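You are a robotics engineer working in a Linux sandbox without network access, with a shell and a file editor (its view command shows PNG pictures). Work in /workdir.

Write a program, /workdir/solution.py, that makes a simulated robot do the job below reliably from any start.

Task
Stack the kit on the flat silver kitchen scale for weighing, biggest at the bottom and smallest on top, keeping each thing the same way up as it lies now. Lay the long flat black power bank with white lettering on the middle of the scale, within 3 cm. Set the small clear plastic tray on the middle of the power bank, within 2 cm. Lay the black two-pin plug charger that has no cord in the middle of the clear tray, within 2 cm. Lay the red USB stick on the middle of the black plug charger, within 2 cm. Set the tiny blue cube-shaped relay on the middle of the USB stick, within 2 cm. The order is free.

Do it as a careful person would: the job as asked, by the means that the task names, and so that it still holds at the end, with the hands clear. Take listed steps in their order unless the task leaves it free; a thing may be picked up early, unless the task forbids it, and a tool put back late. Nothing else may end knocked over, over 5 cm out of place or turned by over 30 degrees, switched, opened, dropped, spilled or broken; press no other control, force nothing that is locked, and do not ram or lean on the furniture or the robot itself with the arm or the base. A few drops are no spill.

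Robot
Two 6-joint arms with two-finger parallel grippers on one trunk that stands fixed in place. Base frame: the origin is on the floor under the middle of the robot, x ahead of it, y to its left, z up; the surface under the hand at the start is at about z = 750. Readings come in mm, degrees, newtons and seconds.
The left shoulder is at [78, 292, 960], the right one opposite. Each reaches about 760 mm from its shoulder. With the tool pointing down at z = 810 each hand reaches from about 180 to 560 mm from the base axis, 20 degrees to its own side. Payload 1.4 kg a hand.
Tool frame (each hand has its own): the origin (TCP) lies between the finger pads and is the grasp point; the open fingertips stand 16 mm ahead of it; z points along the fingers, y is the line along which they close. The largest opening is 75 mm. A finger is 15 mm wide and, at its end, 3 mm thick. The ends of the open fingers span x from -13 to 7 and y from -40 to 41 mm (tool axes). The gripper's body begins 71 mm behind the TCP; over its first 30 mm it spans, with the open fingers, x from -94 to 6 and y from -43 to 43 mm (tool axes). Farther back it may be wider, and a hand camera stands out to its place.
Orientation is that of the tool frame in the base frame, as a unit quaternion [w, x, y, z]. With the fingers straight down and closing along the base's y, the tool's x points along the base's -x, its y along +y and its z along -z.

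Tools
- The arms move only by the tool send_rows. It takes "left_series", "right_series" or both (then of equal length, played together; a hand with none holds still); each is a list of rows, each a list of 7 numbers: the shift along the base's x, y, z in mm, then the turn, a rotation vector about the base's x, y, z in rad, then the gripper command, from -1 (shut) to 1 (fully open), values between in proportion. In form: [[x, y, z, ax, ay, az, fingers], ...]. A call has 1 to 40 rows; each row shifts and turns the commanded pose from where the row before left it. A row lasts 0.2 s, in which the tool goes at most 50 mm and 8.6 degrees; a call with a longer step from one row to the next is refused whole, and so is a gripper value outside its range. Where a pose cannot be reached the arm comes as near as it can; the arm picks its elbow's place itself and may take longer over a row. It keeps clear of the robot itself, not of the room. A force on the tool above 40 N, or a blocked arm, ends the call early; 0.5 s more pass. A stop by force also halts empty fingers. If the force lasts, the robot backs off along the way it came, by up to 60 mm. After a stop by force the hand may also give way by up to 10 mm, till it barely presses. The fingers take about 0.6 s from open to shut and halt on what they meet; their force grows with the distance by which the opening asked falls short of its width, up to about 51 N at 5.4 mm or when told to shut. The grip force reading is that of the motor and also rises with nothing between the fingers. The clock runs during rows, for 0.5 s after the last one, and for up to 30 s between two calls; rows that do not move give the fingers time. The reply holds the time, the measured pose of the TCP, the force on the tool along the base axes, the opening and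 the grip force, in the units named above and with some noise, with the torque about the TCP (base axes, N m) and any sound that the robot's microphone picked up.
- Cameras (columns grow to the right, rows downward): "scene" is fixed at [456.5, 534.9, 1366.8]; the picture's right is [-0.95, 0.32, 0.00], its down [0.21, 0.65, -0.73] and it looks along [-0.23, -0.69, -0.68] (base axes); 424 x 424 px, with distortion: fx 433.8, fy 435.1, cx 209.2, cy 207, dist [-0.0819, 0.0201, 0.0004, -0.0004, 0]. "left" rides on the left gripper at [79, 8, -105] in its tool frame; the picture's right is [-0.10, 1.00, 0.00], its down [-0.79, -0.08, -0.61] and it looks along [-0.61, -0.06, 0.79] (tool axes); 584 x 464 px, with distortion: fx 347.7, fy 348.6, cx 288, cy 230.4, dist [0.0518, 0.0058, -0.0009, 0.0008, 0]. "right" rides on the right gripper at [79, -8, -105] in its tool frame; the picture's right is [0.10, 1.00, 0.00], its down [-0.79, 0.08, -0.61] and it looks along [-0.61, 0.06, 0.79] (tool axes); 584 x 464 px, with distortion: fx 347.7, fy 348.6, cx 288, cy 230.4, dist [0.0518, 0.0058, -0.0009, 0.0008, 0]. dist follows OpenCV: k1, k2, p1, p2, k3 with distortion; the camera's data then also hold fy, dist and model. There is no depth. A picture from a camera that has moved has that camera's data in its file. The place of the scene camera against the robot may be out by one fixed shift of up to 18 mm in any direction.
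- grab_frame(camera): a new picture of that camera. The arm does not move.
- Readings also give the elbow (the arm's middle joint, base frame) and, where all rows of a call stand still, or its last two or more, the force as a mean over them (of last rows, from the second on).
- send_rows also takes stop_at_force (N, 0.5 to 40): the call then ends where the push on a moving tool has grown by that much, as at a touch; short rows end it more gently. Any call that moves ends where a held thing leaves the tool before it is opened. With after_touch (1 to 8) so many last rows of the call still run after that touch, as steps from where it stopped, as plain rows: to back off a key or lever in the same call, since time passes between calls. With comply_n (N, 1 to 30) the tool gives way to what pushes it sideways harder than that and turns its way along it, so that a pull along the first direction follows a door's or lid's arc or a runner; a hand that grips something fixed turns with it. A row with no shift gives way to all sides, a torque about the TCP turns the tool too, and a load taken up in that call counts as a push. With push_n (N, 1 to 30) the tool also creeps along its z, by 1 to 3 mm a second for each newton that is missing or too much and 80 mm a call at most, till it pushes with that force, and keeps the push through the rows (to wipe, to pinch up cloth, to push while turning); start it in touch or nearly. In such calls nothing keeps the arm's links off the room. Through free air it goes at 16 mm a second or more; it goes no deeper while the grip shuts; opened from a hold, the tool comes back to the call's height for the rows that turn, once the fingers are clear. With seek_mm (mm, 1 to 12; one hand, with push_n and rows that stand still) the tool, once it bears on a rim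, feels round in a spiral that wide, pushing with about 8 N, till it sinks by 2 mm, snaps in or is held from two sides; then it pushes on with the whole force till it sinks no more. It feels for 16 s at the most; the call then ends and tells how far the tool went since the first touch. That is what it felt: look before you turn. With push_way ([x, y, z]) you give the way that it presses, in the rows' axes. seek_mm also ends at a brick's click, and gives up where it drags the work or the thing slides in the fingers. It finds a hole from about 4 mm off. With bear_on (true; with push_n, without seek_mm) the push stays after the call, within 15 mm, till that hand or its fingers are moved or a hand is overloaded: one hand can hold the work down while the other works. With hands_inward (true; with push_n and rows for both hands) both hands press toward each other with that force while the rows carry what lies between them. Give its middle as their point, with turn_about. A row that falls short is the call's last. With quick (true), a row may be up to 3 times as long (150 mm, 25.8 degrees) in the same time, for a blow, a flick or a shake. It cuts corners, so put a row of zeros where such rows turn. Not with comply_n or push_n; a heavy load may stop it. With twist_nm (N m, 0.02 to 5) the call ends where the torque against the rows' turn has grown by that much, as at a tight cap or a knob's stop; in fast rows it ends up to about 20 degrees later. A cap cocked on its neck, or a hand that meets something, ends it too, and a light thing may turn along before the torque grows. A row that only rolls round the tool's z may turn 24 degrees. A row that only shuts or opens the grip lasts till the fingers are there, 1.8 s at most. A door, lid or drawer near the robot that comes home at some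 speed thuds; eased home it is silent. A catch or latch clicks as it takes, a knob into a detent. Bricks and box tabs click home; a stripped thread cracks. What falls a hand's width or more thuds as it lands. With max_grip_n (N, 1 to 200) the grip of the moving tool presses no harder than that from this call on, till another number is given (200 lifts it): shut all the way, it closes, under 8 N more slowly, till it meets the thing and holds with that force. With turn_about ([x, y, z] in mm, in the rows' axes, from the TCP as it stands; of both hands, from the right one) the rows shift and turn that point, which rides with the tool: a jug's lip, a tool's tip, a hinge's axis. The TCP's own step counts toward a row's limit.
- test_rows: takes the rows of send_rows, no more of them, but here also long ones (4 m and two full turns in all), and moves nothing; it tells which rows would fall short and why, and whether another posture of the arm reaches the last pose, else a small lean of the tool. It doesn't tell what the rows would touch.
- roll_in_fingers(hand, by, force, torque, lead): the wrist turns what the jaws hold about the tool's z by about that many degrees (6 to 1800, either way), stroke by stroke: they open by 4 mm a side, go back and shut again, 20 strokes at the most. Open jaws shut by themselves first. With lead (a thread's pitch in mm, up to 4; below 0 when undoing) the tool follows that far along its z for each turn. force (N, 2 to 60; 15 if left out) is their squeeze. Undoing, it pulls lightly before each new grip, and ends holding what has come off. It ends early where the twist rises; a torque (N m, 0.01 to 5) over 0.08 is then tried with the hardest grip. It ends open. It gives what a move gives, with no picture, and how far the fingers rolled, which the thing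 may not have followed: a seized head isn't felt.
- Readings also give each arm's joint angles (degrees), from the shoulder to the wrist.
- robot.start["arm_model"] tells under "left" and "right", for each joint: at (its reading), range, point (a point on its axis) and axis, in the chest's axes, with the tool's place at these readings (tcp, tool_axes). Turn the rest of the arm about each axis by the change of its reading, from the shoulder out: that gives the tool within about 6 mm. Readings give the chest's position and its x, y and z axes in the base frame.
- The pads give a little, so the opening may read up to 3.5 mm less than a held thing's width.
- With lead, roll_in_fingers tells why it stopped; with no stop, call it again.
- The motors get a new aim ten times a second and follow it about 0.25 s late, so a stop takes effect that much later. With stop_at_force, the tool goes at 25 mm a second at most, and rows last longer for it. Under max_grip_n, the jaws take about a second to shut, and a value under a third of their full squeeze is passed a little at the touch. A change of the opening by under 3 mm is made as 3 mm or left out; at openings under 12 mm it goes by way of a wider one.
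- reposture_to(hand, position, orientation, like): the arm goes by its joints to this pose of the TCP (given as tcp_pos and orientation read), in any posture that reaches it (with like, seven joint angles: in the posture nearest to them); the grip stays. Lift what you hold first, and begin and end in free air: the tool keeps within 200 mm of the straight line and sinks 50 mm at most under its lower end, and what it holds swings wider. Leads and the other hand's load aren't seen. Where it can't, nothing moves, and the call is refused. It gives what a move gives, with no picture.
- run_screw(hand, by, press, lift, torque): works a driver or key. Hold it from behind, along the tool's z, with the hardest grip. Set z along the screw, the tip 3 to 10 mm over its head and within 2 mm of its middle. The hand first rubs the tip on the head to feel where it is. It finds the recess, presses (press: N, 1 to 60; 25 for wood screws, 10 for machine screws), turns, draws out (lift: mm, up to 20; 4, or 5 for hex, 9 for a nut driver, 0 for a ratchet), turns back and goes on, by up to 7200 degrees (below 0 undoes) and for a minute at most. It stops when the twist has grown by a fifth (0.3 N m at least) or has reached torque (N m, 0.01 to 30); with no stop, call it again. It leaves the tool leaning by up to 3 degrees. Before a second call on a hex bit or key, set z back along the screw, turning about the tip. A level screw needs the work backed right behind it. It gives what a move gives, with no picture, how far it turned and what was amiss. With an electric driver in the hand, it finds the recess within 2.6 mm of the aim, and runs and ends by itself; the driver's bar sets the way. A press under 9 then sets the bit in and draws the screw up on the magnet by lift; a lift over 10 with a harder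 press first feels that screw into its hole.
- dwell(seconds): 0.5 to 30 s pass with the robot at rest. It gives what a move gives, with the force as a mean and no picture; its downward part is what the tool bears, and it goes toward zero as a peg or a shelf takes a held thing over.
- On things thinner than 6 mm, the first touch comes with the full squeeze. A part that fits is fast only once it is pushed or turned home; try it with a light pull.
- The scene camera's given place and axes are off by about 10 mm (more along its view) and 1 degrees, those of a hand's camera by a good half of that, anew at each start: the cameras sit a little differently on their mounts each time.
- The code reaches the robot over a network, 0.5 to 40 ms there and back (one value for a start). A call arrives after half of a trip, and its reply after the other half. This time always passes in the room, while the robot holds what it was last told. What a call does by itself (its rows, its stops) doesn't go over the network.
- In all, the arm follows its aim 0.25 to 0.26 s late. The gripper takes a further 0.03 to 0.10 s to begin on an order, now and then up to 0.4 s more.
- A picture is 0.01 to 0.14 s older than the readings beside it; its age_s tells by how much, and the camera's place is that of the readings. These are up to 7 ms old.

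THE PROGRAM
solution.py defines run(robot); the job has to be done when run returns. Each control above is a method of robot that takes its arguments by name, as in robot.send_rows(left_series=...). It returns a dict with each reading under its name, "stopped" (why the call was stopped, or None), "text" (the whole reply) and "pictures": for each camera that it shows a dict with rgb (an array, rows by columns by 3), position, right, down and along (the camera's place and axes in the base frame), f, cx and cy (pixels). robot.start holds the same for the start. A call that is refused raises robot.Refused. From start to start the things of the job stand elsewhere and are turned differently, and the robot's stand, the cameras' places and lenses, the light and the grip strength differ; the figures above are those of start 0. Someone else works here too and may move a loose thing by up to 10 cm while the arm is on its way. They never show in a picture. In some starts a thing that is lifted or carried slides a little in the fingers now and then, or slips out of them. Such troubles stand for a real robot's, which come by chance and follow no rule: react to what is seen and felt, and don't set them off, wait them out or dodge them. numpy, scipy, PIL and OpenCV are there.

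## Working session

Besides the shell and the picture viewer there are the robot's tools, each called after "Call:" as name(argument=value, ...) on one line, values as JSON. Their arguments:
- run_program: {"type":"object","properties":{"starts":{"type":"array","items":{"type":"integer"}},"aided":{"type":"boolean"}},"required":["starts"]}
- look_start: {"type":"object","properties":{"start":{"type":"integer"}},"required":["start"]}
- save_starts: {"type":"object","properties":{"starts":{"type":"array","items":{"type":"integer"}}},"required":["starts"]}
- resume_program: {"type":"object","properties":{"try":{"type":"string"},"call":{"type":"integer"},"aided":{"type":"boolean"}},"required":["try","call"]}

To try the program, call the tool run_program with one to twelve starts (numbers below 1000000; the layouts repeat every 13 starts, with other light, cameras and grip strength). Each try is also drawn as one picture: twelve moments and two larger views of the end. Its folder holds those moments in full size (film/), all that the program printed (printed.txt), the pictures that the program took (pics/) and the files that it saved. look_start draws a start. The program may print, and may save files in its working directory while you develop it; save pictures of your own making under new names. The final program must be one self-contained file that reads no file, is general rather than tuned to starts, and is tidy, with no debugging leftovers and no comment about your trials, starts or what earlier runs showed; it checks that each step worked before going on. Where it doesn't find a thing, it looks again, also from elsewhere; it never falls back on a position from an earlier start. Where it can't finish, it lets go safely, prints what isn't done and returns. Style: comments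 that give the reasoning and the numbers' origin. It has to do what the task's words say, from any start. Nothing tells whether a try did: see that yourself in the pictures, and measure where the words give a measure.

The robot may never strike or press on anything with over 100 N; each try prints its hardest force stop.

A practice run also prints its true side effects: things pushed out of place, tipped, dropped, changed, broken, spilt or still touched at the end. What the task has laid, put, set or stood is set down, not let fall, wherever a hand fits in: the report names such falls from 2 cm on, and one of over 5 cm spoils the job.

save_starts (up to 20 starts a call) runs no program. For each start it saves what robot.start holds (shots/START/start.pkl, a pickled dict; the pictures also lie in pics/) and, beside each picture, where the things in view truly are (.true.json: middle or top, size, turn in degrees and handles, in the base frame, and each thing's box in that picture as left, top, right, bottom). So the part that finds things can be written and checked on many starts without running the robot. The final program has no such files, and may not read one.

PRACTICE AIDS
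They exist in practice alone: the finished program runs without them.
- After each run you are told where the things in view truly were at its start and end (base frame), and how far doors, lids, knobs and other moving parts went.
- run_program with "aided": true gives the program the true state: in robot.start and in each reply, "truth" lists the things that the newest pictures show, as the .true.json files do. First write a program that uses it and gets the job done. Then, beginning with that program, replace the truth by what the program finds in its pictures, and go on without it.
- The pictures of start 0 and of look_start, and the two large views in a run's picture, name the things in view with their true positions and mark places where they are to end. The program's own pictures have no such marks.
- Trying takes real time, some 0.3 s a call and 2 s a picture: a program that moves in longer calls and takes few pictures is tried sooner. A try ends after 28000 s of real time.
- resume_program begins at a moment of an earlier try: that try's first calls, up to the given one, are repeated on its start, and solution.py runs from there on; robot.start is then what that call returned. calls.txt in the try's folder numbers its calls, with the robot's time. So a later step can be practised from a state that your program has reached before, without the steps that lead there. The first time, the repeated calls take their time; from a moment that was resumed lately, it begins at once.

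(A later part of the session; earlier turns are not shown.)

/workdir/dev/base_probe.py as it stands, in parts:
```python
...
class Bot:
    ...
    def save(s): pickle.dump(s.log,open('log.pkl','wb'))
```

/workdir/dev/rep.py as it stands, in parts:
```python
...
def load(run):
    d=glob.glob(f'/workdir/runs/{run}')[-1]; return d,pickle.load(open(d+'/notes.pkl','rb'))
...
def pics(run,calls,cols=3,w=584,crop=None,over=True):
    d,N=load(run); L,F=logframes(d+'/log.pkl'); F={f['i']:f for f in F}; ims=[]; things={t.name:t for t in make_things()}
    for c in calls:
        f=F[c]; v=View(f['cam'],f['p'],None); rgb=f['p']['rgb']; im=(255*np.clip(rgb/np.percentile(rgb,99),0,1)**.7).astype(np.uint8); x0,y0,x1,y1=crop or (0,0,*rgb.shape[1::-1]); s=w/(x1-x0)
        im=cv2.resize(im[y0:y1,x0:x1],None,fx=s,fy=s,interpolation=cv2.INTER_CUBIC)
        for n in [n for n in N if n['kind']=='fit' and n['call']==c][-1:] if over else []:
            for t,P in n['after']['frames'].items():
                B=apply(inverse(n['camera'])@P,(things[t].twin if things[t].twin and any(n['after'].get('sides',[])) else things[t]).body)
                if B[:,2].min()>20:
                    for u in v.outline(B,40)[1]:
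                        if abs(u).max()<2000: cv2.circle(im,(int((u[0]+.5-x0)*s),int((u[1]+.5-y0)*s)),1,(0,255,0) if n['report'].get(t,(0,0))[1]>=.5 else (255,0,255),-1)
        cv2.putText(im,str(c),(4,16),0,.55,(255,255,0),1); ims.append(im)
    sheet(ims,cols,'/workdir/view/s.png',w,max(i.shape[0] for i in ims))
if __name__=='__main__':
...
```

Call:
run_program(starts=[131,132,133,134,135,136,137,138,139,140,141,143])

```text
start 131: the program ran to its end; ended at 615 s after 313 calls; force stops 0; side effects: none; picture: runs/024_start131/film.png
truly, at the start (base frame, mm): power bank middle [380.0, 60.0, 758.0], turned -90.0 degrees; kitchen scale middle [380.0, -120.0, 759.0], turned -90.0 degrees; small clear tray middle [440.0, 200.0, 762.0], turned -90.0 degrees; plug charger middle [320.0, 180.0, 762.0], turned -90.0 degrees; usb stick middle [300.0, 290.0, 754.0], turned -90.0 degrees; relay middle [410.0, 310.0, 758.0], turned -90.0 degrees; wide clear box lid middle [375.0, 581.0, 928.0], turned -89.0 degrees; wide clear box middle [375.0, 581.0, 850.0], turned -89.0 degrees; kitchen scale tare button middle [294.0, -175.0, 769.0], slid to -0.0 (shut 0.0, open 2.0); keypad dot key middle [544.0, 371.0, 770.0], slid to -0.0 (shut 0.0, open 3.0); keypad zero key middle [544.0, 400.0, 770.0], slid to -0.0 (shut 0.0, open 3.0); keypad double zero key middle [544.0, 352.0, 770.0], slid to -0.0 (shut 0.0, open 3.0); forward arrow key middle [543.0, 433.0, 770.0], slid to -0.0 (shut 0.0, open 3.0); down arrow key middle [543.0, 452.0, 770.0], slid to -0.0 (shut 0.0, open 3.0); back arrow key middle [542.0, 471.0, 770.0], slid to -0.0 (shut 0.0, open 3.0); keypad three key middle [563.0, 372.0, 770.0], slid to -0.0 (shut 0.0, open 3.0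)
truly, at the end (base frame, mm): power bank middle [380.0, -120.0, 776.0], turned -90.0 degrees; kitchen scale middle [380.0, -120.0, 759.0], turned -90.0 degrees; small clear tray middle [379.0, -121.0, 796.0], turned -180.0 degrees; plug charger middle [376.0, -121.0, 800.0], turned -180.0 degrees; usb stick middle [376.0, -121.0, 816.0], turned -180.0 degrees; relay middle [380.0, -121.0, 829.0], turned -179.0 degrees; wide clear box lid middle [375.0, 581.0, 928.0], turned -89.0 degrees; kitchen scale tare button middle [294.0, -175.0, 769.0], slid to -0.0 (shut 0.0, open 2.0); wide clear box middle [375.0, 581.0, 850.0], turned -89.0 degrees; keypad dot key middle [544.0, 371.0, 770.0], slid to -0.0 (shut 0.0, open 3.0); keypad double zero key middle [544.0, 352.0, 770.0], slid to -0.0 (shut 0.0, open 3.0); keypad zero key middle [544.0, 400.0, 770.0], slid to -0.0 (shut 0.0, open 3.0); circuit board middle [555.0, -445.0, 762.0], turned -86.0 degrees; keypad three key middle [563.0, 372.0, 770.0], slid to -0.0 (shut 0.0, open 3.0); keypad ok key middle [563.0, 353.0, 770.0], slid to -0.0 (shut 0.0, open 3.0); keypad two key middle [563.0, 391.0, 770.0], slid to -0.0 (shut 0.0, open 3.0)
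truly, parts that move: kitchen scale tare button slides from 0 (shut) to 2 (open) mm: -0 at the start, -0 to -0 on the way, -0 at the end; keypad dot key slides from 0 (shut) to 3 (open) mm: -0 at the start, -0 to -0 on the way, -0 at the end; keypad zero key slides from 0 (shut) to 3 (open) mm: -0 at the start, -0 to -0 on the way, -0 at the end; keypad double zero key slides from 0 (shut) to 3 (open) mm: -0 at the start, -0 to -0 on the way, -0 at the end; forward arrow key slides from 0 (shut) to 3 (open) mm: -0 at the start, -0 to -0 on the way, -0 at the end; down arrow key slides from 0 (shut) to 3 (open) mm: -0 at the start, -0 to -0 on the way, -0 at the end; back arrow key slides from 0 (shut) to 3 (open) mm: -0 at the start, -0 to -0 on the way, -0 at the end; keypad three key slides from 0 (shut) to 3 (open) mm: -0 at the start, -0 to -0 on the way, -0 at the end
Trouble: the power bank is not where it was

start 132: the program ran to its end; ended at 1331 s after 651 calls; force stops 1, the hardest at 40 N; side effects: none; picture: runs/024_start132/film.png
truly, at the start (base frame, mm): power bank middle [529.0, 56.0, 758.0], turned -90.0 degrees; kitchen scale middle [447.0, -156.0, 759.0], turned -41.0 degrees; small clear tray middle [488.0, 214.0, 762.0], turned -90.0 degrees; plug charger middle [371.0, 106.0, 762.0], turned -90.0 degrees; usb stick middle [403.0, 270.0, 754.0], turned -90.0 degrees; relay middle [427.0, 424.0, 758.0], turned -88.0 degrees; kitchen scale tare button middle [433.0, -257.0, 769.0], slid to -0.0 (shut 0.0, open 2.0); wide clear box lid middle [475.0, 581.0, 928.0], turned -89.0 degrees; wide clear box middle [475.0, 581.0, 850.0], turned -89.0 degrees; pliers middle [650.0, 225.0, 758.0], turned -76.0 degrees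; keypad double zero key middle [644.0, 352.0, 770.0], slid to -0.0 (shut 0.0, open 3.0); keypad dot key middle [644.0, 371.0, 770.0], slid to -0.0 (shut 0.0, open 3.0); rechargeable cell middle [667.0, 23.0, 761.0], turned -106.0 degrees; test button middle [677.0, -89.0, 769.0], slid to -0.0 (shut 0.0, open 3.0); keypad zero key middle [644.0, 400.0, 770.0], slid to -0.0 (shut 0.0, open 3.0); cell tester middle [682.0, -68.0, 764.0], turned -81.0 degrees
truly, at the end (base frame, mm): power bank middle [450.0, -159.0, 776.0], turned -131.0 degrees; kitchen scale middle [447.0, -156.0, 759.0], turned -41.0 degrees; small clear tray middle [449.0, -160.0, 796.0], turned 139.0 degrees; plug charger middle [448.0, -157.0, 800.0], turned 139.0 degrees; usb stick middle [447.0, -159.0, 816.0], turned 138.0 degrees; relay middle [450.0, -161.0, 829.0], turned -42.0 degrees; wide clear box lid middle [475.0, 581.0, 928.0], turned -89.0 degrees; kitchen scale tare button middle [433.0, -257.0, 769.0], slid to -0.0 (shut 0.0, open 2.0); wide clear box middle [475.0, 581.0, 850.0], turned -89.0 degrees
truly, parts that move: kitchen scale tare button slides from 0 (shut) to 2 (open) mm: -0 at the start, -0 to -0 on the way, -0 at the end; keypad double zero key slides from 0 (shut) to 3 (open) mm: -0 at the start, -0 to -0 on the way, -0 at the end; keypad dot key slides from 0 (shut) to 3 (open) mm: -0 at the start, -0 to -0 on the way, -0 at the end; test button slides from 0 (shut) to 3 (open) mm: -0 at the start, -0 to -0 on the way, -0 at the end; keypad zero key slides from 0 (shut) to 3 (open) mm: -0 at the start, -0 to -0 on the way, -0 at the end; keypad ok key slides from 0 (shut) to 3 (open) mm: -0 at the start, -0 to -0 on the way, -0 at the end; keypad three key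 slides from 0 (shut) to 3 (open) mm: -0 at the start, -0 to -0 on the way, -0 at the end; forward arrow key slides from 0 (shut) to 3 (open) mm: -0 at the start, -0 to -0 on the way, -0 at the end
Trouble: the left arm stopped: stopped in row 7 (left hand): the held thing left the tool; the commanded pose is now the measured one
Trouble: the plug charger lies otherwise than was planned for
Trouble: the right arm stopped: stopped in row 15 (right hand): the held thing left the tool; the commanded pose is now the measured one
Trouble: the left arm stopped: stopped in row 1 (left hand): the held thing left the tool; the commanded pose is now the measured one
Trouble: the left arm stopped: stopped in row 1 (left hand): the force on the tool passed its limit at 40 N (the readings are from after the stop); the commanded pose is now the measured one

start 133: the program ran to its end; ended at 588 s after 309 calls; force stops 0; side effects: none; picture: runs/024_start133/film.png
truly, at the start (base frame, mm): power bank middle [480.0, 10.0, 758.0], turned -90.0 degrees; kitchen scale middle [480.0, -170.0, 759.0], turned -90.0 degrees; small clear tray middle [540.0, 150.0, 762.0], turned -90.0 degrees; plug charger middle [420.0, 130.0, 762.0], turned -90.0 degrees; usb stick middle [400.0, 240.0, 754.0], turned -90.0 degrees; relay middle [510.0, 260.0, 758.0], turned -90.0 degrees; kitchen scale tare button middle [394.0, -225.0, 769.0], slid to -0.0 (shut 0.0, open 2.0); circuit board middle [655.0, -495.0, 762.0], turned -86.0 degrees; wide clear box lid middle [475.0, 531.0, 928.0], turned -89.0 degrees; wide clear box middle [474.0, 531.0, 850.0], turned -89.0 degrees; steel dish middle [682.0, -370.0, 766.0], turned -90.0 degrees; keypad double zero key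 middle [644.0, 302.0, 770.0], slid to -0.0 (shut 0.0, open 3.0); pliers middle [650.0, 175.0, 758.0], turned -76.0 degrees; keypad dot key middle [644.0, 321.0, 770.0], slid to -0.0 (shut 0.0, open 3.0); keypad zero key middle [643.0, 350.0, 770.0], slid to -0.0 (shut 0.0, open 3.0); keypad ok key middle [663.0, 303.0, 770.0], slid to -0.0 (shut 0.0, open 3.0)
truly, at the end (base frame, mm): power bank middle [481.0, -172.0, 776.0], turned -90.0 degrees; kitchen scale middle [480.0, -170.0, 759.0], turned -90.0 degrees; small clear tray middle [478.0, -173.0, 796.0], turned 0.0 degrees; plug charger middle [481.0, -173.0, 800.0], turned 0.0 degrees; usb stick middle [472.0, -173.0, 816.0], turned 180.0 degrees; relay middle [475.0, -174.0, 829.0], turned 91.0 degrees; kitchen scale tare button middle [394.0, -225.0, 769.0], slid to -0.0 (shut 0.0, open 2.0); wide clear box middle [474.0, 531.0, 850.0], turned -89.0 degrees
truly, parts that move: kitchen scale tare button slides from 0 (shut) to 2 (open) mm: -0 at the start, -0 to -0 on the way, -0 at the end; keypad double zero key slides from 0 (shut) to 3 (open) mm: -0 at the start, -0 to -0 on the way, -0 at the end; keypad dot key slides from 0 (shut) to 3 (open) mm: -0 at the start, -0 to -0 on the way, -0 at the end; keypad zero key slides from 0 (shut) to 3 (open) mm: -0 at the start, -0 to -0 on the way, -0 at the end; keypad ok key slides from 0 (shut) to 3 (open) mm: -0 at the start, -0 to -0 on the way, -0 at the end; charger switch turns from 0 (shut) to 40 (open) degrees: -0 at the start, -0 to -0 on the way, -0 at the end; keypad three key slides from 0 (shut) to 3 (open) mm: -0 at the start, -0 to -0 on the way, -0 at the end; keypad two key slides from 0 (shut) to 3 (open) mm: -0 at the start, -0 to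 -0 on the way, -0 at the end

start 134: the program ran to its end; ended at 590 s after 311 calls; force stops 0; side effects: none; picture: runs/024_start134/film.png
truly, at the start (base frame, mm): power bank middle [407.0, -112.0, 758.0], turned -90.0 degrees; kitchen scale middle [398.0, -256.0, 759.0], turned 97.0 degrees; small clear tray middle [441.0, 145.0, 762.0], turned -90.0 degrees; plug charger middle [300.0, 112.0, 762.0], turned -90.0 degrees; usb stick middle [420.0, 314.0, 754.0], turned -90.0 degrees; relay middle [432.0, 367.0, 758.0], turned -159.0 degrees; keypad double zero key middle [594.0, 302.0, 770.0], slid to -0.0 (shut 0.0, open 3.0); keypad dot key middle [594.0, 321.0, 770.0], slid to -0.0 (shut 0.0, open 3.0); pliers middle [600.0, 175.0, 758.0], turned -76.0 degrees; keypad zero key middle [594.0, 350.0, 770.0], slid to -0.0 (shut 0.0, open 3.0); keypad ok key middle [613.0, 303.0, 770.0], slid to -0.0 (shut 0.0, open 3.0); keypad three key middle [613.0, 322.0, 770.0], slid to -0.0 (shut 0.0, open 3.0); wide clear box lid middle [425.0, 531.0, 928.0], turned -89.0 degrees; keypad two key middle [613.0, 341.0, 770.0], slid to -0.0 (shut 0.0, open 3.0); forward arrow key middle [593.0, 383.0, 770.0], slid to -0.0 (shut 0.0, open 3.0); keypad one key middle [612.0, 360.0, 770.0], slid to -0.0 (shut 0.0, open 3.0)
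truly, at the end (base frame, mm): power bank middle [402.0, -256.0, 776.0], turned -83.0 degrees; kitchen scale middle [398.0, -256.0, 759.0], turned 97.0 degrees; small clear tray middle [400.0, -256.0, 796.0], turned 7.0 degrees; plug charger middle [405.0, -257.0, 800.0], turned 6.0 degrees; usb stick middle [397.0, -259.0, 816.0], turned -174.0 degrees; relay middle [402.0, -259.0, 829.0], turned -174.0 degrees; wide clear box lid middle [425.0, 531.0, 928.0], turned -89.0 degrees; wide clear box middle [425.0, 531.0, 850.0], turned -89.0 degrees; kitchen scale tare button middle [477.0, -191.0, 769.0], slid to -0.0 (shut 0.0, open 2.0)
truly, parts that move: keypad double zero key slides from 0 (shut) to 3 (open) mm: -0 at the start, -0 to -0 on the way, -0 at the end; keypad dot key slides from 0 (shut) to 3 (open) mm: -0 at the start, -0 to -0 on the way, -0 at the end; keypad zero key slides from 0 (shut) to 3 (open) mm: -0 at the start, -0 to -0 on the way, -0 at the end; keypad ok key slides from 0 (shut) to 3 (open) mm: -0 at the start, -0 to -0 on the way, -0 at the end; keypad three key slides from 0 (shut) to 3 (open) mm: -0 at the start, -0 to -0 on the way, -0 at the end; keypad two key slides from 0 (shut) to 3 (open) mm: -0 at the start, -0 to -0 on the way, -0 at the end; forward arrow key slides from 0 (shut) to 3 (open) mm: -0 at the start, -0 to -0 on the way, -0 at the end; keypad one key slides from 0 (shut) to 3 (open) mm: -0 at the start, -0 to -0 on the way, -0 at the end
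Trouble: the USB stick lies otherwise than was planned for

start 135: the program ran to its end; ended at 693 s after 371 calls; force stops 0; side effects: none; picture: runs/024_start135/film.png
truly, at the start (base frame, mm): power bank middle [420.0, 21.0, 758.0], turned -90.0 degrees; kitchen scale middle [445.0, -193.0, 759.0], turned 126.0 degrees; small clear tray middle [563.0, 93.0, 762.0], turned -90.0 degrees; plug charger middle [437.0, 204.0, 762.0], turned -90.0 degrees; usb stick middle [352.0, 234.0, 754.0], turned -90.0 degrees; relay middle [540.0, 286.0, 758.0], turned 152.0 degrees; wide clear box lid middle [475.0, 531.0, 928.0], turned -89.0 degrees; wide clear box middle [474.0, 531.0, 850.0], turned -89.0 degrees; keypad double zero key middle [644.0, 302.0, 770.0], slid to -0.0 (shut 0.0, open 3.0); keypad dot key middle [644.0, 321.0, 770.0], slid to -0.0 (shut 0.0, open 3.0); keypad zero key middle [643.0, 350.0, 770.0], slid to -0.0 (shut 0.0, open 3.0); pliers middle [650.0, 175.0, 758.0], turned -76.0 degrees; keypad ok key middle [663.0, 303.0, 770.0], slid to -0.0 (shut 0.0, open 3.0); forward arrow key middle [643.0, 383.0, 770.0], slid to -0.0 (shut 0.0, open 3.0); keypad three key middle [663.0, 322.0, 770.0], slid to -0.0 (shut 0.0, open 3.0); keypad two key middle [663.0, 341.0, 770.0], slid to -0.0 (shut 0.0, open 3.0)
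truly, at the end (base frame, mm): power bank middle [446.0, -196.0, 776.0], turned -145.0 degrees; kitchen scale middle [445.0, -193.0, 759.0], turned 126.0 degrees; small clear tray middle [447.0, -195.0, 796.0], turned 125.0 degrees; plug charger middle [448.0, -192.0, 800.0], turned 125.0 degrees; usb stick middle [448.0, -192.0, 816.0], turned 124.0 degrees; relay middle [452.0, -196.0, 829.0], turned 124.0 degrees; wide clear box middle [474.0, 531.0, 850.0], turned -89.0 degrees
truly, parts that move: keypad double zero key slides from 0 (shut) to 3 (open) mm: -0 at the start, -0 to -0 on the way, -0 at the end; keypad dot key slides from 0 (shut) to 3 (open) mm: -0 at the start, -0 to -0 on the way, -0 at the end; keypad zero key slides from 0 (shut) to 3 (open) mm: -0 at the start, -0 to -0 on the way, -0 at the end; keypad ok key slides from 0 (shut) to 3 (open) mm: -0 at the start, -0 to -0 on the way, -0 at the end; forward arrow key slides from 0 (shut) to 3 (open) mm: -0 at the start, -0 to -0 on the way, -0 at the end; keypad three key slides from 0 (shut) to 3 (open) mm: -0 at the start, -0 to -0 on the way, -0 at the end; keypad two key slides from 0 (shut) to 3 (open) mm: -0 at the start, -0 to -0 on the way, -0 at the end; kitchen scale tare button slides from 0 (shut) to 2 (open) mm: -0 at the start, -0 to -0 on the way, -0 at the end
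Trouble: the power bank is not where it was
Trouble: the left arm stopped: stopped in row 6 (left hand): the held thing left the tool; the commanded pose is now the measured one

start 136: the program ran to its end; ended at 629 s after 340 calls; force stops 0; side effects: none; picture: runs/024_start136/film.png
truly, at the start (base frame, mm): power bank middle [517.0, 69.0, 758.0], turned -90.0 degrees; kitchen scale middle [451.0, -206.0, 759.0], turned 7.0 degrees; small clear tray middle [557.0, 197.0, 762.0], turned -90.0 degrees; plug charger middle [396.0, 90.0, 762.0], turned -90.0 degrees; usb stick middle [454.0, 345.0, 754.0], turned -90.0 degrees; relay middle [629.0, 247.0, 758.0], turned 58.0 degrees; wide clear box lid middle [525.0, 531.0, 928.0], turned -89.0 degrees; kitchen scale tare button middle [516.0, -285.0, 769.0], slid to -0.0 (shut 0.0, open 2.0); wide clear box middle [525.0, 531.0, 850.0], turned -89.0 degrees; keypad double zero key middle [694.0, 302.0, 770.0], slid to -0.0 (shut 0.0, open 3.0); pliers middle [700.0, 175.0, 758.0], turned -76.0 degrees; keypad dot key middle [694.0, 321.0, 770.0], slid to -0.0 (shut 0.0, open 3.0); keypad zero key middle [694.0, 350.0, 770.0], slid to -0.0 (shut 0.0, open 3.0); keypad ok key middle [713.0, 302.0, 770.0], slid to -0.0 (shut 0.0, open 3.0); keypad three key middle [713.0, 321.0, 770.0], slid to -0.0 (shut 0.0, open 3.0); keypad two key middle [713.0, 340.0, 770.0], slid to -0.0 (shut 0.0, open 3.0)
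truly, at the end (base frame, mm): power bank middle [452.0, -206.0, 776.0], turned -83.0 degrees; kitchen scale middle [451.0, -206.0, 759.0], turned 7.0 degrees; small clear tray middle [453.0, -206.0, 796.0], turned 7.0 degrees; plug charger middle [456.0, -206.0, 800.0], turned 7.0 degrees; usb stick middle [455.0, -207.0, 816.0], turned 7.0 degrees; relay middle [453.0, -206.0, 829.0], turned 6.0 degrees; wide clear box lid middle [525.0, 531.0, 928.0], turned -89.0 degrees; kitchen scale tare button middle [516.0, -285.0, 769.0], slid to -0.0 (shut 0.0, open 2.0); wide clear box middle [525.0, 531.0, 850.0], turned -89.0 degrees
truly, parts that move: kitchen scale tare button slides from 0 (shut) to 2 (open) mm: -0 at the start, -0 to -0 on the way, -0 at the end; keypad double zero key slides from 0 (shut) to 3 (open) mm: -0 at the start, -0 to -0 on the way, -0 at the end; keypad dot key slides from 0 (shut) to 3 (open) mm: -0 at the start, -0 to -0 on the way, -0 at the end; keypad zero key slides from 0 (shut) to 3 (open) mm: -0 at the start, -0 to -0 on the way, -0 at the end; keypad ok key slides from 0 (shut) to 3 (open) mm: -0 at the start, -0 to -0 on the way, -0 at the end; keypad three key slides from 0 (shut) to 3 (open) mm: -0 at the start, -0 to -0 on the way, -0 at the end; keypad two key slides from 0 (shut) to 3 (open) mm: -0 at the start, -0 to -0 on the way, -0 at the end; forward arrow key slides from 0 (shut) to 3 (open) mm: -0 at the start, -0 to -0 on the way, -0 at the end

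start 137: the program ran to its end; ended at 603 s after 316 calls; force stops 0; side effects: none; picture: runs/024_start137/film.png
truly, at the start (base frame, mm): power bank middle [379.0, 63.0, 758.0], turned -90.0 degrees; kitchen scale middle [414.0, -127.0, 759.0], turned 108.0 degrees; small clear tray middle [477.0, 183.0, 762.0], turned -90.0 degrees; plug charger middle [355.0, 175.0, 762.0], turned -90.0 degrees; usb stick middle [304.0, 256.0, 754.0], turned -90.0 degrees; relay middle [514.0, 378.0, 758.0], turned 24.0 degrees; kitchen scale tare button middle [479.0, -48.0, 769.0], slid to -0.0 (shut 0.0, open 2.0); wide clear box lid middle [425.0, 581.0, 928.0], turned -89.0 degrees; rechargeable cell middle [617.0, 23.0, 761.0], turned -106.0 degrees; wide clear box middle [425.0, 581.0, 850.0], turned -89.0 degrees; rechargeable cell middle [624.0, 47.0, 761.0], turned -100.0 degrees; test button middle [627.0, -89.0, 769.0], slid to -0.0 (shut 0.0, open 3.0); cell tester middle [632.0, -68.0, 764.0], turned -81.0 degrees; rechargeable cell middle [625.0, 76.0, 761.0], turned -104.0 degrees; cell tray middle [626.0, 61.0, 755.0], turned -101.0 degrees; keypad double zero key middle [594.0, 352.0, 770.0], slid to -0.0 (shut 0.0, open 3.0)
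truly, at the end (base frame, mm): power bank middle [416.0, -127.0, 776.0], turned -72.0 degrees; kitchen scale middle [414.0, -127.0, 759.0], turned 108.0 degrees; small clear tray middle [414.0, -128.0, 796.0], turned 17.0 degrees; plug charger middle [418.0, -123.0, 800.0], turned 19.0 degrees; usb stick middle [411.0, -126.0, 816.0], turned -161.0 degrees; relay middle [414.0, -126.0, 829.0], turned -71.0 degrees; wide clear box lid middle [425.0, 581.0, 928.0], turned -89.0 degrees; wide clear box middle [425.0, 581.0, 850.0], turned -89.0 degrees
truly, parts that move: kitchen scale tare button slides from 0 (shut) to 2 (open) mm: -0 at the start, -0 to -0 on the way, -0 at the end; test button slides from 0 (shut) to 3 (open) mm: -0 at the start, -0 to -0 on the way, -0 at the end; keypad double zero key slides from 0 (shut) to 3 (open) mm: -0 at the start, -0 to -0 on the way, -0 at the end; keypad dot key slides from 0 (shut) to 3 (open) mm: -0 at the start, -0 to -0 on the way, -0 at the end; keypad ok key slides from 0 (shut) to 3 (open) mm: -0 at the start, -0 to -0 on the way, -0 at the end; keypad three key slides from 0 (shut) to 3 (open) mm: -0 at the start, -0 to -0 on the way, -0 at the end; keypad zero key slides from 0 (shut) to 3 (open) mm: -0 at the start, -0 to -0 on the way, -0 at the end; forward arrow key slides from 0 (shut) to 3 (open) mm: -0 at the start, -0 to -0 on the way, -0 at the end

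start 138: the program ran to its end; ended at 514 s after 267 calls; force stops 0; side effects: none; picture: runs/024_start138/film.png
truly, at the start (base frame, mm): power bank middle [380.0, -40.0, 758.0], turned -90.0 degrees; kitchen scale middle [380.0, -220.0, 759.0], turned -90.0 degrees; small clear tray middle [440.0, 100.0, 762.0], turned -90.0 degrees; plug charger middle [320.0, 80.0, 762.0], turned -90.0 degrees; usb stick middle [300.0, 190.0, 754.0], turned -90.0 degrees; relay middle [410.0, 210.0, 758.0], turned -90.0 degrees; wide clear box lid middle [375.0, 481.0, 928.0], turned -89.0 degrees; kitchen scale tare button middle [294.0, -275.0, 769.0], slid to -0.0 (shut 0.0, open 2.0); circuit board middle [555.0, -545.0, 762.0], turned -86.0 degrees; steel dish middle [582.0, -420.0, 766.0], turned -90.0 degrees; wide clear box middle [375.0, 481.0, 850.0], turned -89.0 degrees; charger switch middle [610.0, -322.0, 774.0], turned to -0.0 degrees (shut 0.0, open 40.0); cell charger middle [575.0, -285.0, 764.0], turned -95.0 degrees; keypad double zero key middle [544.0, 252.0, 770.0], slid to -0.0 (shut 0.0, open 3.0); keypad dot key middle [544.0, 271.0, 770.0], slid to -0.0 (shut 0.0, open 3.0); keypad zero key middle [544.0, 300.0, 770.0], slid to -0.0 (shut 0.0, open 3.0)
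truly, at the end (base frame, mm): power bank middle [380.0, -221.0, 776.0], turned -90.0 degrees; kitchen scale middle [380.0, -220.0, 759.0], turned -90.0 degrees; small clear tray middle [379.0, -220.0, 796.0], turned -1.0 degrees; plug charger middle [382.0, -219.0, 800.0], turned 0.0 degrees; usb stick middle [381.0, -220.0, 816.0], turned 0.0 degrees; relay middle [379.0, -220.0, 829.0], turned 90.0 degrees; kitchen scale tare button middle [294.0, -275.0, 769.0], slid to -0.0 (shut 0.0, open 2.0); wide clear box middle [375.0, 481.0, 850.0], turned -89.0 degrees; keypad double zero key middle [544.0, 252.0, 770.0], slid to -0.0 (shut 0.0, open 3.0)
truly, parts that move: kitchen scale tare button slides from 0 (shut) to 2 (open) mm: -0 at the start, -0 to -0 on the way, -0 at the end; charger switch turns from 0 (shut) to 40 (open) degrees: -0 at the start, -0 to -0 on the way, -0 at the end; keypad double zero key slides from 0 (shut) to 3 (open) mm: -0 at the start, -0 to -0 on the way, -0 at the end; keypad dot key slides from 0 (shut) to 3 (open) mm: -0 at the start, -0 to -0 on the way, -0 at the end; keypad zero key slides from 0 (shut) to 3 (open) mm: -0 at the start, -0 to -0 on the way, -0 at the end; test button slides from 0 (shut) to 3 (open) mm: -0 at the start, -0 to -0 on the way, -0 at the end; down arrow key slides from 0 (shut) to 3 (open) mm: -0 at the start, -0 to -0 on the way, -0 at the end; forward arrow key slides from 0 (shut) to 3 (open) mm: -0 at the start, -0 to -0 on the way, -0 at the end

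start 139: the program ran to its end; ended at 535 s after 284 calls; force stops 0; side effects: none; picture: runs/024_start139/film.png
truly, at the start (base frame, mm): power bank middle [430.0, -40.0, 758.0], turned -90.0 degrees; kitchen scale middle [430.0, -220.0, 759.0], turned -90.0 degrees; small clear tray middle [490.0, 100.0, 762.0], turned -90.0 degrees; plug charger middle [370.0, 80.0, 762.0], turned -90.0 degrees; usb stick middle [350.0, 190.0, 754.0], turned -90.0 degrees; relay middle [460.0, 210.0, 758.0], turned -90.0 degrees; wide clear box lid middle [425.0, 481.0, 928.0], turned -89.0 degrees; kitchen scale tare button middle [344.0, -275.0, 769.0], slid to -0.0 (shut 0.0, open 2.0); wide clear box middle [424.0, 481.0, 850.0], turned -89.0 degrees; circuit board middle [605.0, -545.0, 762.0], turned -86.0 degrees; steel dish middle [632.0, -420.0, 766.0], turned -90.0 degrees; keypad dot key middle [594.0, 271.0, 770.0], slid to -0.0 (shut 0.0, open 3.0); keypad double zero key middle [594.0, 252.0, 770.0], slid to -0.0 (shut 0.0, open 3.0); keypad zero key middle [593.0, 300.0, 770.0], slid to -0.0 (shut 0.0, open 3.0); forward arrow key middle [593.0, 333.0, 770.0], slid to -0.0 (shut 0.0, open 3.0); down arrow key middle [593.0, 352.0, 770.0], slid to -0.0 (shut 0.0, open 3.0)
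truly, at the end (base frame, mm): power bank middle [431.0, -220.0, 776.0], turned -90.0 degrees; kitchen scale middle [430.0, -220.0, 759.0], turned -90.0 degrees; small clear tray middle [430.0, -220.0, 796.0], turned 0.0 degrees; plug charger middle [433.0, -218.0, 800.0], turned -2.0 degrees; usb stick middle [426.0, -218.0, 816.0], turned 178.0 degrees; relay middle [430.0, -217.0, 829.0], turned 178.0 degrees; wide clear box lid middle [425.0, 481.0, 928.0], turned -89.0 degrees; kitchen scale tare button middle [344.0, -275.0, 769.0], slid to -0.0 (shut 0.0, open 2.0); wide clear box middle [424.0, 481.0, 850.0], turned -89.0 degrees; long light string middle [460.0, 629.0, 964.0]
truly, parts that move: kitchen scale tare button slides from 0 (shut) to 2 (open) mm: -0 at the start, -0 to -0 on the way, -0 at the end; keypad dot key slides from 0 (shut) to 3 (open) mm: -0 at the start, -0 to -0 on the way, -0 at the end; keypad double zero key slides from 0 (shut) to 3 (open) mm: -0 at the start, -0 to -0 on the way, -0 at the end; keypad zero key slides from 0 (shut) to 3 (open) mm: -0 at the start, -0 to -0 on the way, -0 at the end; forward arrow key slides from 0 (shut) to 3 (open) mm: -0 at the start, -0 to -0 on the way, -0 at the end; down arrow key slides from 0 (shut) to 3 (open) mm: -0 at the start, -0 to -0 on the way, -0 at the end; charger switch turns from 0 (shut) to 40 (open) degrees: -0 at the start, -0 to -0 on the way, -0 at the end; test button slides from 0 (shut) to 3 (open) mm: -0 at the start, -0 to -0 on the way, -0 at the end

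start 140: the program ran to its end; ended at 542 s after 297 calls; force stops 0; side effects: none; picture: runs/024_start140/film.png
truly, at the start (base frame, mm): power bank middle [370.0, 25.0, 758.0], turned -90.0 degrees; kitchen scale middle [424.0, -223.0, 759.0], turned 95.0 degrees; small clear tray middle [512.0, 192.0, 762.0], turned -90.0 degrees; plug charger middle [320.0, 239.0, 762.0], turned -90.0 degrees; usb stick middle [293.0, 163.0, 754.0], turned -90.0 degrees; relay middle [426.0, 247.0, 758.0], turned -33.0 degrees; wide clear box lid middle [425.0, 581.0, 928.0], turned -89.0 degrees; wide clear box middle [425.0, 581.0, 850.0], turned -89.0 degrees; keypad double zero key middle [594.0, 352.0, 770.0], slid to -0.0 (shut 0.0, open 3.0); keypad dot key middle [594.0, 371.0, 770.0], slid to -0.0 (shut 0.0, open 3.0); kitchen scale tare button middle [505.0, -161.0, 769.0], slid to -0.0 (shut 0.0, open 2.0); keypad zero key middle [594.0, 400.0, 770.0], slid to -0.0 (shut 0.0, open 3.0); pliers middle [600.0, 225.0, 758.0], turned -76.0 degrees; keypad ok key middle [613.0, 353.0, 770.0], slid to -0.0 (shut 0.0, open 3.0); forward arrow key middle [593.0, 433.0, 770.0], slid to -0.0 (shut 0.0, open 3.0); keypad three key middle [613.0, 372.0, 770.0], slid to -0.0 (shut 0.0, open 3.0)
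truly, at the end (base frame, mm): power bank middle [425.0, -223.0, 776.0], turned -85.0 degrees; kitchen scale middle [424.0, -223.0, 759.0], turned 95.0 degrees; small clear tray middle [424.0, -223.0, 796.0], turned -176.0 degrees; plug charger middle [421.0, -223.0, 800.0], turned -176.0 degrees; usb stick middle [419.0, -222.0, 816.0], turned -176.0 degrees; relay middle [424.0, -223.0, 829.0], turned -86.0 degrees; wide clear box lid middle [425.0, 581.0, 928.0], turned -89.0 degrees; wide clear box middle [425.0, 581.0, 850.0], turned -89.0 degrees
truly, parts that move: keypad double zero key slides from 0 (shut) to 3 (open) mm: -0 at the start, -0 to -0 on the way, -0 at the end; keypad dot key slides from 0 (shut) to 3 (open) mm: -0 at the start, -0 to -0 on the way, -0 at the end; kitchen scale tare button slides from 0 (shut) to 2 (open) mm: -0 at the start, -0 to -0 on the way, -0 at the end; keypad zero key slides from 0 (shut) to 3 (open) mm: -0 at the start, -0 to -0 on the way, -0 at the end; keypad ok key slides from 0 (shut) to 3 (open) mm: -0 at the start, -0 to -0 on the way, -0 at the end; forward arrow key slides from 0 (shut) to 3 (open) mm: -0 at the start, -0 to -0 on the way, -0 at the end; keypad three key slides from 0 (shut) to 3 (open) mm: -0 at the start, -0 to -0 on the way, -0 at the end; test button slides from 0 (shut) to 3 (open) mm: -0 at the start, -0 to -0 on the way, -0 at the end

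start 141: the program ran to its end; ended at 588 s after 312 calls; force stops 0; side effects: none; picture: runs/024_start141/film.png
truly, at the start (base frame, mm): power bank middle [468.0, -4.0, 758.0], turned -90.0 degrees; kitchen scale middle [379.0, -262.0, 759.0], turned 173.0 degrees; small clear tray middle [465.0, 191.0, 762.0], turned -90.0 degrees; plug charger middle [403.0, 101.0, 762.0], turned -90.0 degrees; usb stick middle [293.0, 299.0, 754.0], turned -90.0 degrees; relay middle [373.0, 303.0, 758.0], turned -65.0 degrees; wide clear box lid middle [425.0, 531.0, 928.0], turned -89.0 degrees; circuit board middle [605.0, -495.0, 762.0], turned -86.0 degrees; wide clear box middle [425.0, 531.0, 850.0], turned -89.0 degrees; steel dish middle [632.0, -370.0, 766.0], turned -90.0 degrees; kitchen scale tare button middle [335.0, -170.0, 769.0], slid to -0.0 (shut 0.0, open 2.0); keypad double zero key middle [594.0, 302.0, 770.0], slid to -0.0 (shut 0.0, open 3.0); keypad dot key middle [594.0, 321.0, 770.0], slid to -0.0 (shut 0.0, open 3.0); keypad zero key middle [594.0, 350.0, 770.0], slid to -0.0 (shut 0.0, open 3.0); pliers middle [600.0, 175.0, 758.0], turned -76.0 degrees; keypad ok key middle [613.0, 303.0, 770.0], slid to -0.0 (shut 0.0, open 3.0)
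truly, at the end (base frame, mm): power bank middle [378.0, -262.0, 776.0], turned -7.0 degrees; kitchen scale middle [379.0, -262.0, 759.0], turned 173.0 degrees; small clear tray middle [378.0, -264.0, 796.0], turned -97.0 degrees; plug charger middle [380.0, -267.0, 800.0], turned -97.0 degrees; usb stick middle [380.0, -262.0, 816.0], turned 84.0 degrees; relay middle [381.0, -267.0, 829.0], turned 84.0 degrees; wide clear box lid middle [425.0, 531.0, 928.0], turned -89.0 degrees; wide clear box middle [425.0, 531.0, 850.0], turned -89.0 degrees; kitchen scale tare button middle [335.0, -170.0, 769.0], slid to -0.0 (shut 0.0, open 2.0); long light string middle [461.0, 679.0, 964.0]
truly, parts that move: kitchen scale tare button slides from 0 (shut) to 2 (open) mm: -0 at the start, -0 to -0 on the way, -0 at the end; keypad double zero key slides from 0 (shut) to 3 (open) mm: -0 at the start, -0 to -0 on the way, -0 at the end; keypad dot key slides from 0 (shut) to 3 (open) mm: -0 at the start, -0 to -0 on the way, -0 at the end; keypad zero key slides from 0 (shut) to 3 (open) mm: -0 at the start, -0 to -0 on the way, -0 at the end; keypad ok key slides from 0 (shut) to 3 (open) mm: -0 at the start, -0 to -0 on the way, -0 at the end; keypad three key slides from 0 (shut) to 3 (open) mm: -0 at the start, -0 to -0 on the way, -0 at the end; keypad two key slides from 0 (shut) to 3 (open) mm: -0 at the start, -0 to -0 on the way, -0 at the end; keypad equals key slides from 0 (shut) to 3 (open) mm: -0 at the start, -0 to -0 on the way, -0 at the end

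start 143: the program ran to its end; ended at 575 s after 298 calls; force stops 0; side effects: none; picture: runs/024_start143/film.png
truly, at the start (base frame, mm): power bank middle [430.0, -40.0, 758.0], turned -90.0 degrees; kitchen scale middle [430.0, -220.0, 759.0], turned -90.0 degrees; small clear tray middle [490.0, 100.0, 762.0], turned -90.0 degrees; plug charger middle [370.0, 80.0, 762.0], turned -90.0 degrees; usb stick middle [350.0, 190.0, 754.0], turned -90.0 degrees; relay middle [460.0, 210.0, 758.0], turned -90.0 degrees; kitchen scale tare button middle [344.0, -275.0, 769.0], slid to -0.0 (shut 0.0, open 2.0); wide clear box lid middle [425.0, 481.0, 928.0], turned -89.0 degrees; circuit board middle [605.0, -545.0, 762.0], turned -86.0 degrees; steel dish middle [632.0, -420.0, 766.0], turned -90.0 degrees; wide clear box middle [424.0, 481.0, 850.0], turned -89.0 degrees; cell charger middle [625.0, -285.0, 764.0], turned -95.0 degrees; charger switch middle [660.0, -322.0, 774.0], turned to -0.0 degrees (shut 0.0, open 40.0); keypad double zero key middle [594.0, 252.0, 770.0], slid to -0.0 (shut 0.0, open 3.0); keypad dot key middle [594.0, 271.0, 770.0], slid to -0.0 (shut 0.0, open 3.0); keypad zero key middle [593.0, 300.0, 770.0], slid to -0.0 (shut 0.0, open 3.0)
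truly, at the end (base frame, mm): power bank middle [430.0, -222.0, 776.0], turned 180.0 degrees; kitchen scale middle [430.0, -220.0, 759.0], turned -90.0 degrees; small clear tray middle [431.0, -221.0, 796.0], turned 90.0 degrees; plug charger middle [432.0, -224.0, 800.0], turned -91.0 degrees; usb stick middle [432.0, -218.0, 816.0], turned 89.0 degrees; relay middle [431.0, -220.0, 829.0], turned 89.0 degrees; kitchen scale tare button middle [344.0, -275.0, 769.0], slid to -0.0 (shut 0.0, open 2.0); wide clear box middle [424.0, 481.0, 850.0], turned -89.0 degrees
truly, parts that move: kitchen scale tare button slides from 0 (shut) to 2 (open) mm: -0 at the start, -0 to -0 on the way, -0 at the end; charger switch turns from 0 (shut) to 40 (open) degrees: -0 at the start, -0 to -0 on the way, -0 at the end; keypad double zero key slides from 0 (shut) to 3 (open) mm: -0 at the start, -0 to -0 on the way, -0 at the end; keypad dot key slides from 0 (shut) to 3 (open) mm: -0 at the start, -0 to -0 on the way, -0 at the end; keypad zero key slides from 0 (shut) to 3 (open) mm: -0 at the start, -0 to -0 on the way, -0 at the end; test button slides from 0 (shut) to 3 (open) mm: -0 at the start, -0 to -0 on the way, -0 at the end; keypad ok key slides from 0 (shut) to 3 (open) mm: -0 at the start, -0 to -0 on the way, -0 at the end; keypad three key slides from 0 (shut) to 3 (open) mm: -0 at the start, -0 to -0 on the way, -0 at the end
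Trouble: the USB stick is not where it was
Trouble: the USB stick lies otherwise than was planned for
Trouble: the USB stick lies otherwise than was planned for
```

```bash
cd /workdir && cp -r src src_024 && cp solution.py solution_024.py && ls runs/024_start132 runs/024_start132/film | head -40; ls runs/024_start132/pics | tail -4; head -3 runs/024_start132/calls.txt | cut -c1-250; grep -c . runs/024_start132/calls.txt
```

```text
runs/024_start132:
calls.txt
film
film.png
pics
printed.txt
solution.py

runs/024_start132/film:
00_0s.png
01_34s.png
02_98s.png
03_145s.png
04_214s.png
05_295s.png
06_418s.png
07_589s.png
08_852s.png
09_1020s.png
10_1192s.png
11_1331s.png
699_right.json
699_right.png
705_right.json
705_right.png
1 2.4 s send_rows
2 4.3 s send_rows
3 6.1 s send_rows
651
```

View /workdir/runs/024_start132/film.png

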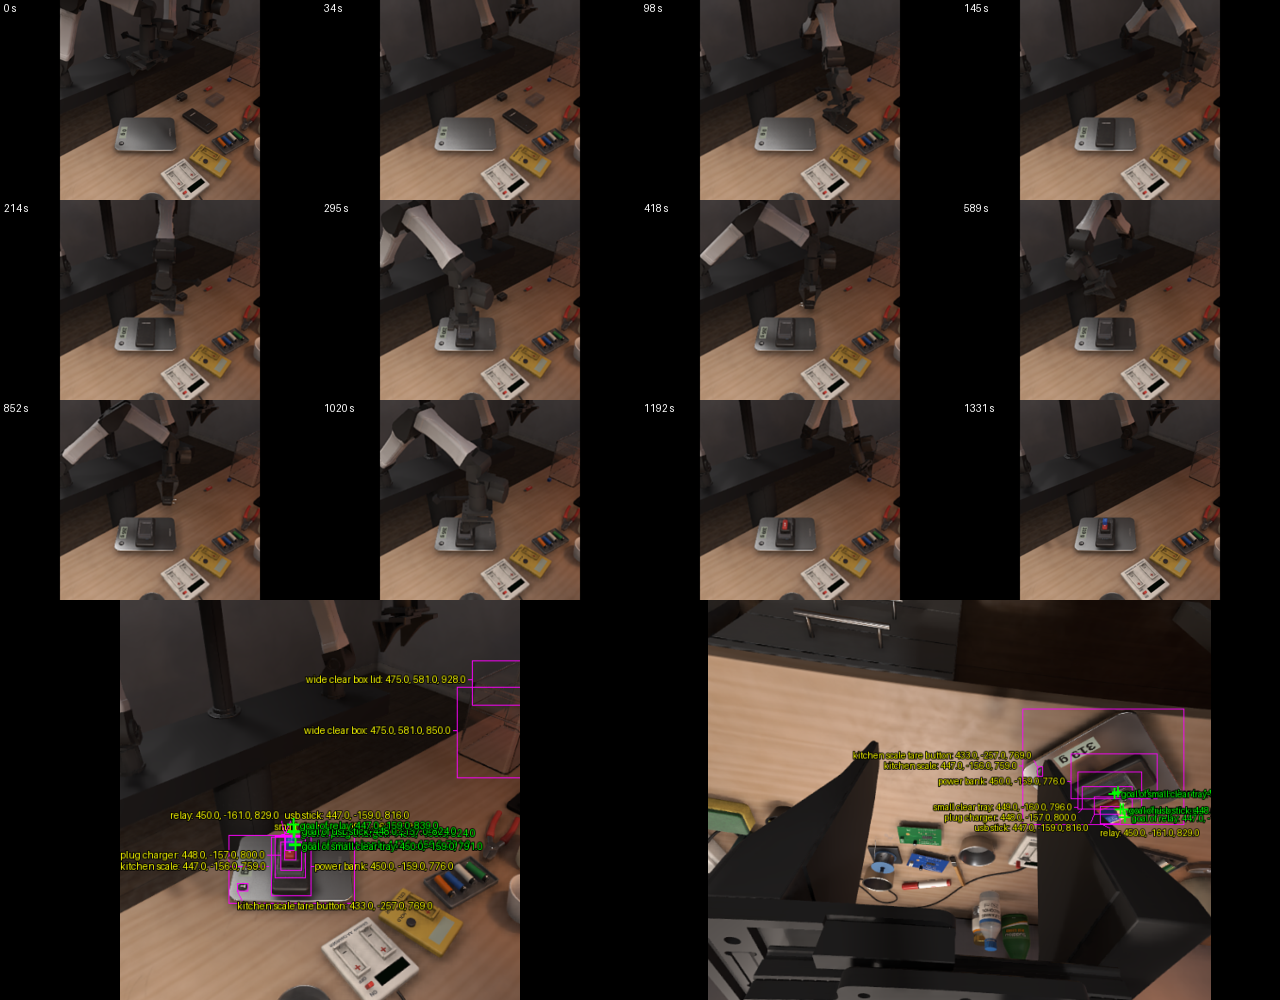

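```bash
cd /workdir && export OMP_NUM_THREADS=1 && cat > dev/finals.py <<'E'
import sys,glob,json,re,cv2,numpy as np
from PIL import Image
ims=[]
for d in sorted(glob.glob('/workdir/runs/'+sys.argv[1])):
    f=sorted(glob.glob(d+'/pics/*.png'),key=lambda f:int(f.split('/')[-1].split('_')[0]))[-1]; im=np.array(Image.open(f).convert('RGB')).astype(float)
    b=cv2.GaussianBlur(np.log(im[...,2]+4)-np.log(im[...,0]+4),(0,0),5); b[:60]=b[330:]=-9; b[:,:200]=b[:,390:]=-9
    y,x=np.unravel_index(b.argmax(),b.shape); y=max(y-10,70); c=im[y-70:y+70,x-70:x+70]; c=(255*np.clip(c/np.percentile(c,99.5),0,1)**.7).astype(np.uint8)
    c=cv2.resize(c,(350,350),interpolation=cv2.INTER_CUBIC); cv2.putText(c,d.split('start')[-1],(4,16),0,.6,(255,255,0),1); ims.append(c)
while len(ims)%4: ims.append(ims[0]*0)
Image.fromarray(np.vstack([np.hstack(ims[i:i+4]) for i in range(0,len(ims),4)])).save('/workdir/view/s.png')
E
python dev/finals.py "024_*"; cat runs/024_start132/pics/705_right.json | head -c 600; echo; ls runs/024_start132/pics/*.png | sed 's/.*\///; s/.png//; s/_right/r/; s/_left/l/' | tr '\n' ' '
```

```text
{"position": [385.3, -112.1, 1022.5], "right": [0.6081, 0.7925, 0.0465], "down": [0.6048, -0.5005, 0.6196], "along": [0.5143, -0.3486, -0.7836], "f": 347.7, "cx": 288.0, "cy": 230.4, "fy": 348.6, "dist": [0.0518, 0.0058, -0.0009, 0.0008, 0], "model": "radial", "age_s": 0.101}
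000l 000r 000_scene 006_scene 009l 012l 015l 017l 021r 024r 027r 029r 034l 037l 041l 048l 051l 054l 059l 069l 072l 080l 082l 091l 099l 101l 104l 109l 116l 120l 123l 126l 132l 141l 145r 154r 157r 162r 165r 168r 170r 179r 181r 186r 193l 196l 199l 208l 210l 212l 215l 224l 228r 235r 239r 247r 253r 255r 258r 260r 262r 264r 266r 275r 277r 286r 289r 292r 295r 303r 305r 308r 310r 313l 320l 323l 343l 345l 349r 351r 353r 356l 365l 367l 373l 380r 382r 385r 387r 389r 391r 396r 400r 412r 415r 421r 423r 431r 435l 437l 439l 442r 446r 448r 470l 472l 475l 477l 479l 481l 485r 493r 496r 505r 507r 514r 516r 525r 528l 533l 536l 541l 543l 548l 553l 559l 562r 565r 567r 578r 580r 582r 584r 592r 595l 599l 601l 615l 621l 623l 637l 640l 645l 648l 653l 655l 659l 664l 672l 675r 679r 682r 691r 693r 695r 699r 705r 
```

View /workdir/view/s.png

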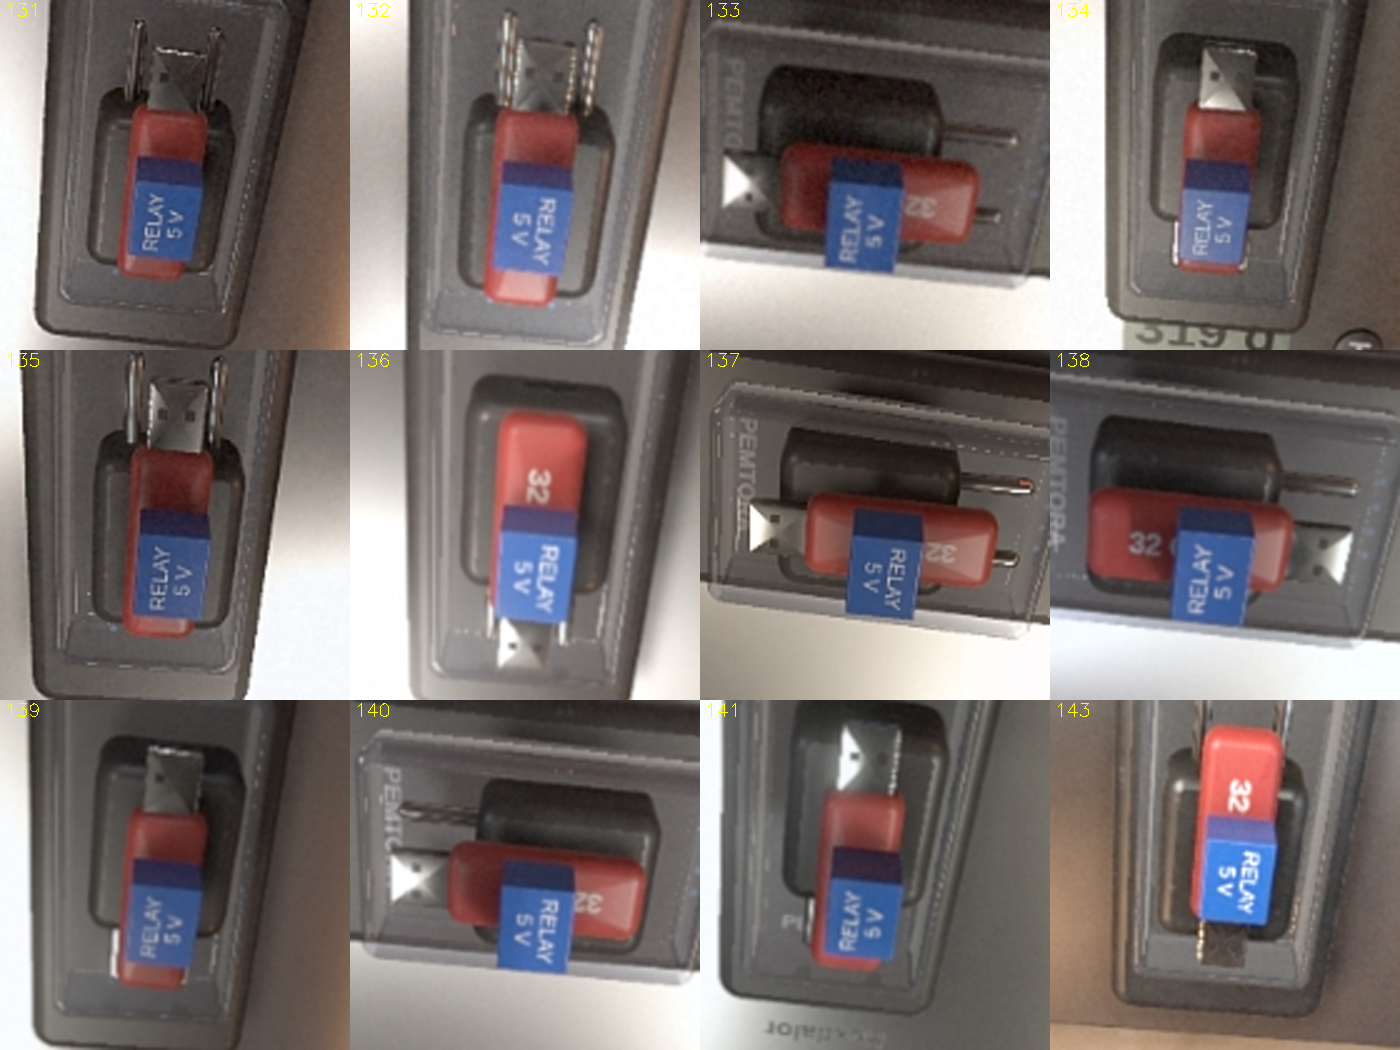

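```bash
cd /workdir && export OMP_NUM_THREADS=1 && cat > dev/setdown.py <<'E'
import sys,glob,json,re,cv2,numpy as np
from PIL import Image
SC={0:(430,-220),1:(380,-120),2:(447,-156),3:(480,-170),4:(398,-256),5:(445,-193),6:(451,-206),7:(414,-127),8:(380,-220),9:(430,-220),10:(424,-223),11:(379,-262),12:(406,-465)}
ims=[]
for d in sorted(glob.glob('/workdir/runs/'+sys.argv[1])):
    st=int(d.split('start')[-1]); F=sorted(glob.glob(d+'/pics/*.png'),key=lambda f:int(f.split('/')[-1].split('_')[0])); C=[json.load(open(f[:-3]+'json')) for f in F]; got=[]
    def px(c,z):
        v=np.array([*SC[st%13],z])-c['position']; w=v@c['along']; return c['cx']+c['f']*(v@c['right'])/w,c['cy']+c['f']*(v@c['down'])/w,w
    for i in range(1,len(F)):
        a,b=px(C[i-1],812),px(C[i],812)
        if F[i][-8:]==F[i-1][-8:] and abs(a[0]-288)<70 and 0<a[2]<175 and abs(b[0]-288)<70 and 55<C[i]['position'][2]-C[i-1]['position'][2]<95 and 60<b[1]<330: got.append((F[i],b))
    for f,(x,y,_) in got[-3:-1]:
        im=np.array(Image.open(f).convert('RGB')).astype(float); x,y=int(x),max(int(y),60); c=im[y-60:y+60,x-60:x+60]; c=(255*np.clip(c/np.percentile(c,99.5),0,1)**.7).astype(np.uint8)
        c=cv2.resize(c,(230,230),interpolation=cv2.INTER_CUBIC); cv2.putText(c,'%d %s'%(st,f.split('/')[-1][:3]),(4,16),0,.5,(255,255,0),1); ims.append(c)
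while len(ims)%6: ims.append(ims[0]*0)
Image.fromarray(np.vstack([np.hstack(ims[i:i+6]) for i in range(0,len(ims),6)])).save('/workdir/view/s.png')
E
python dev/setdown.py "024_*"
```

```text
(no output)
```

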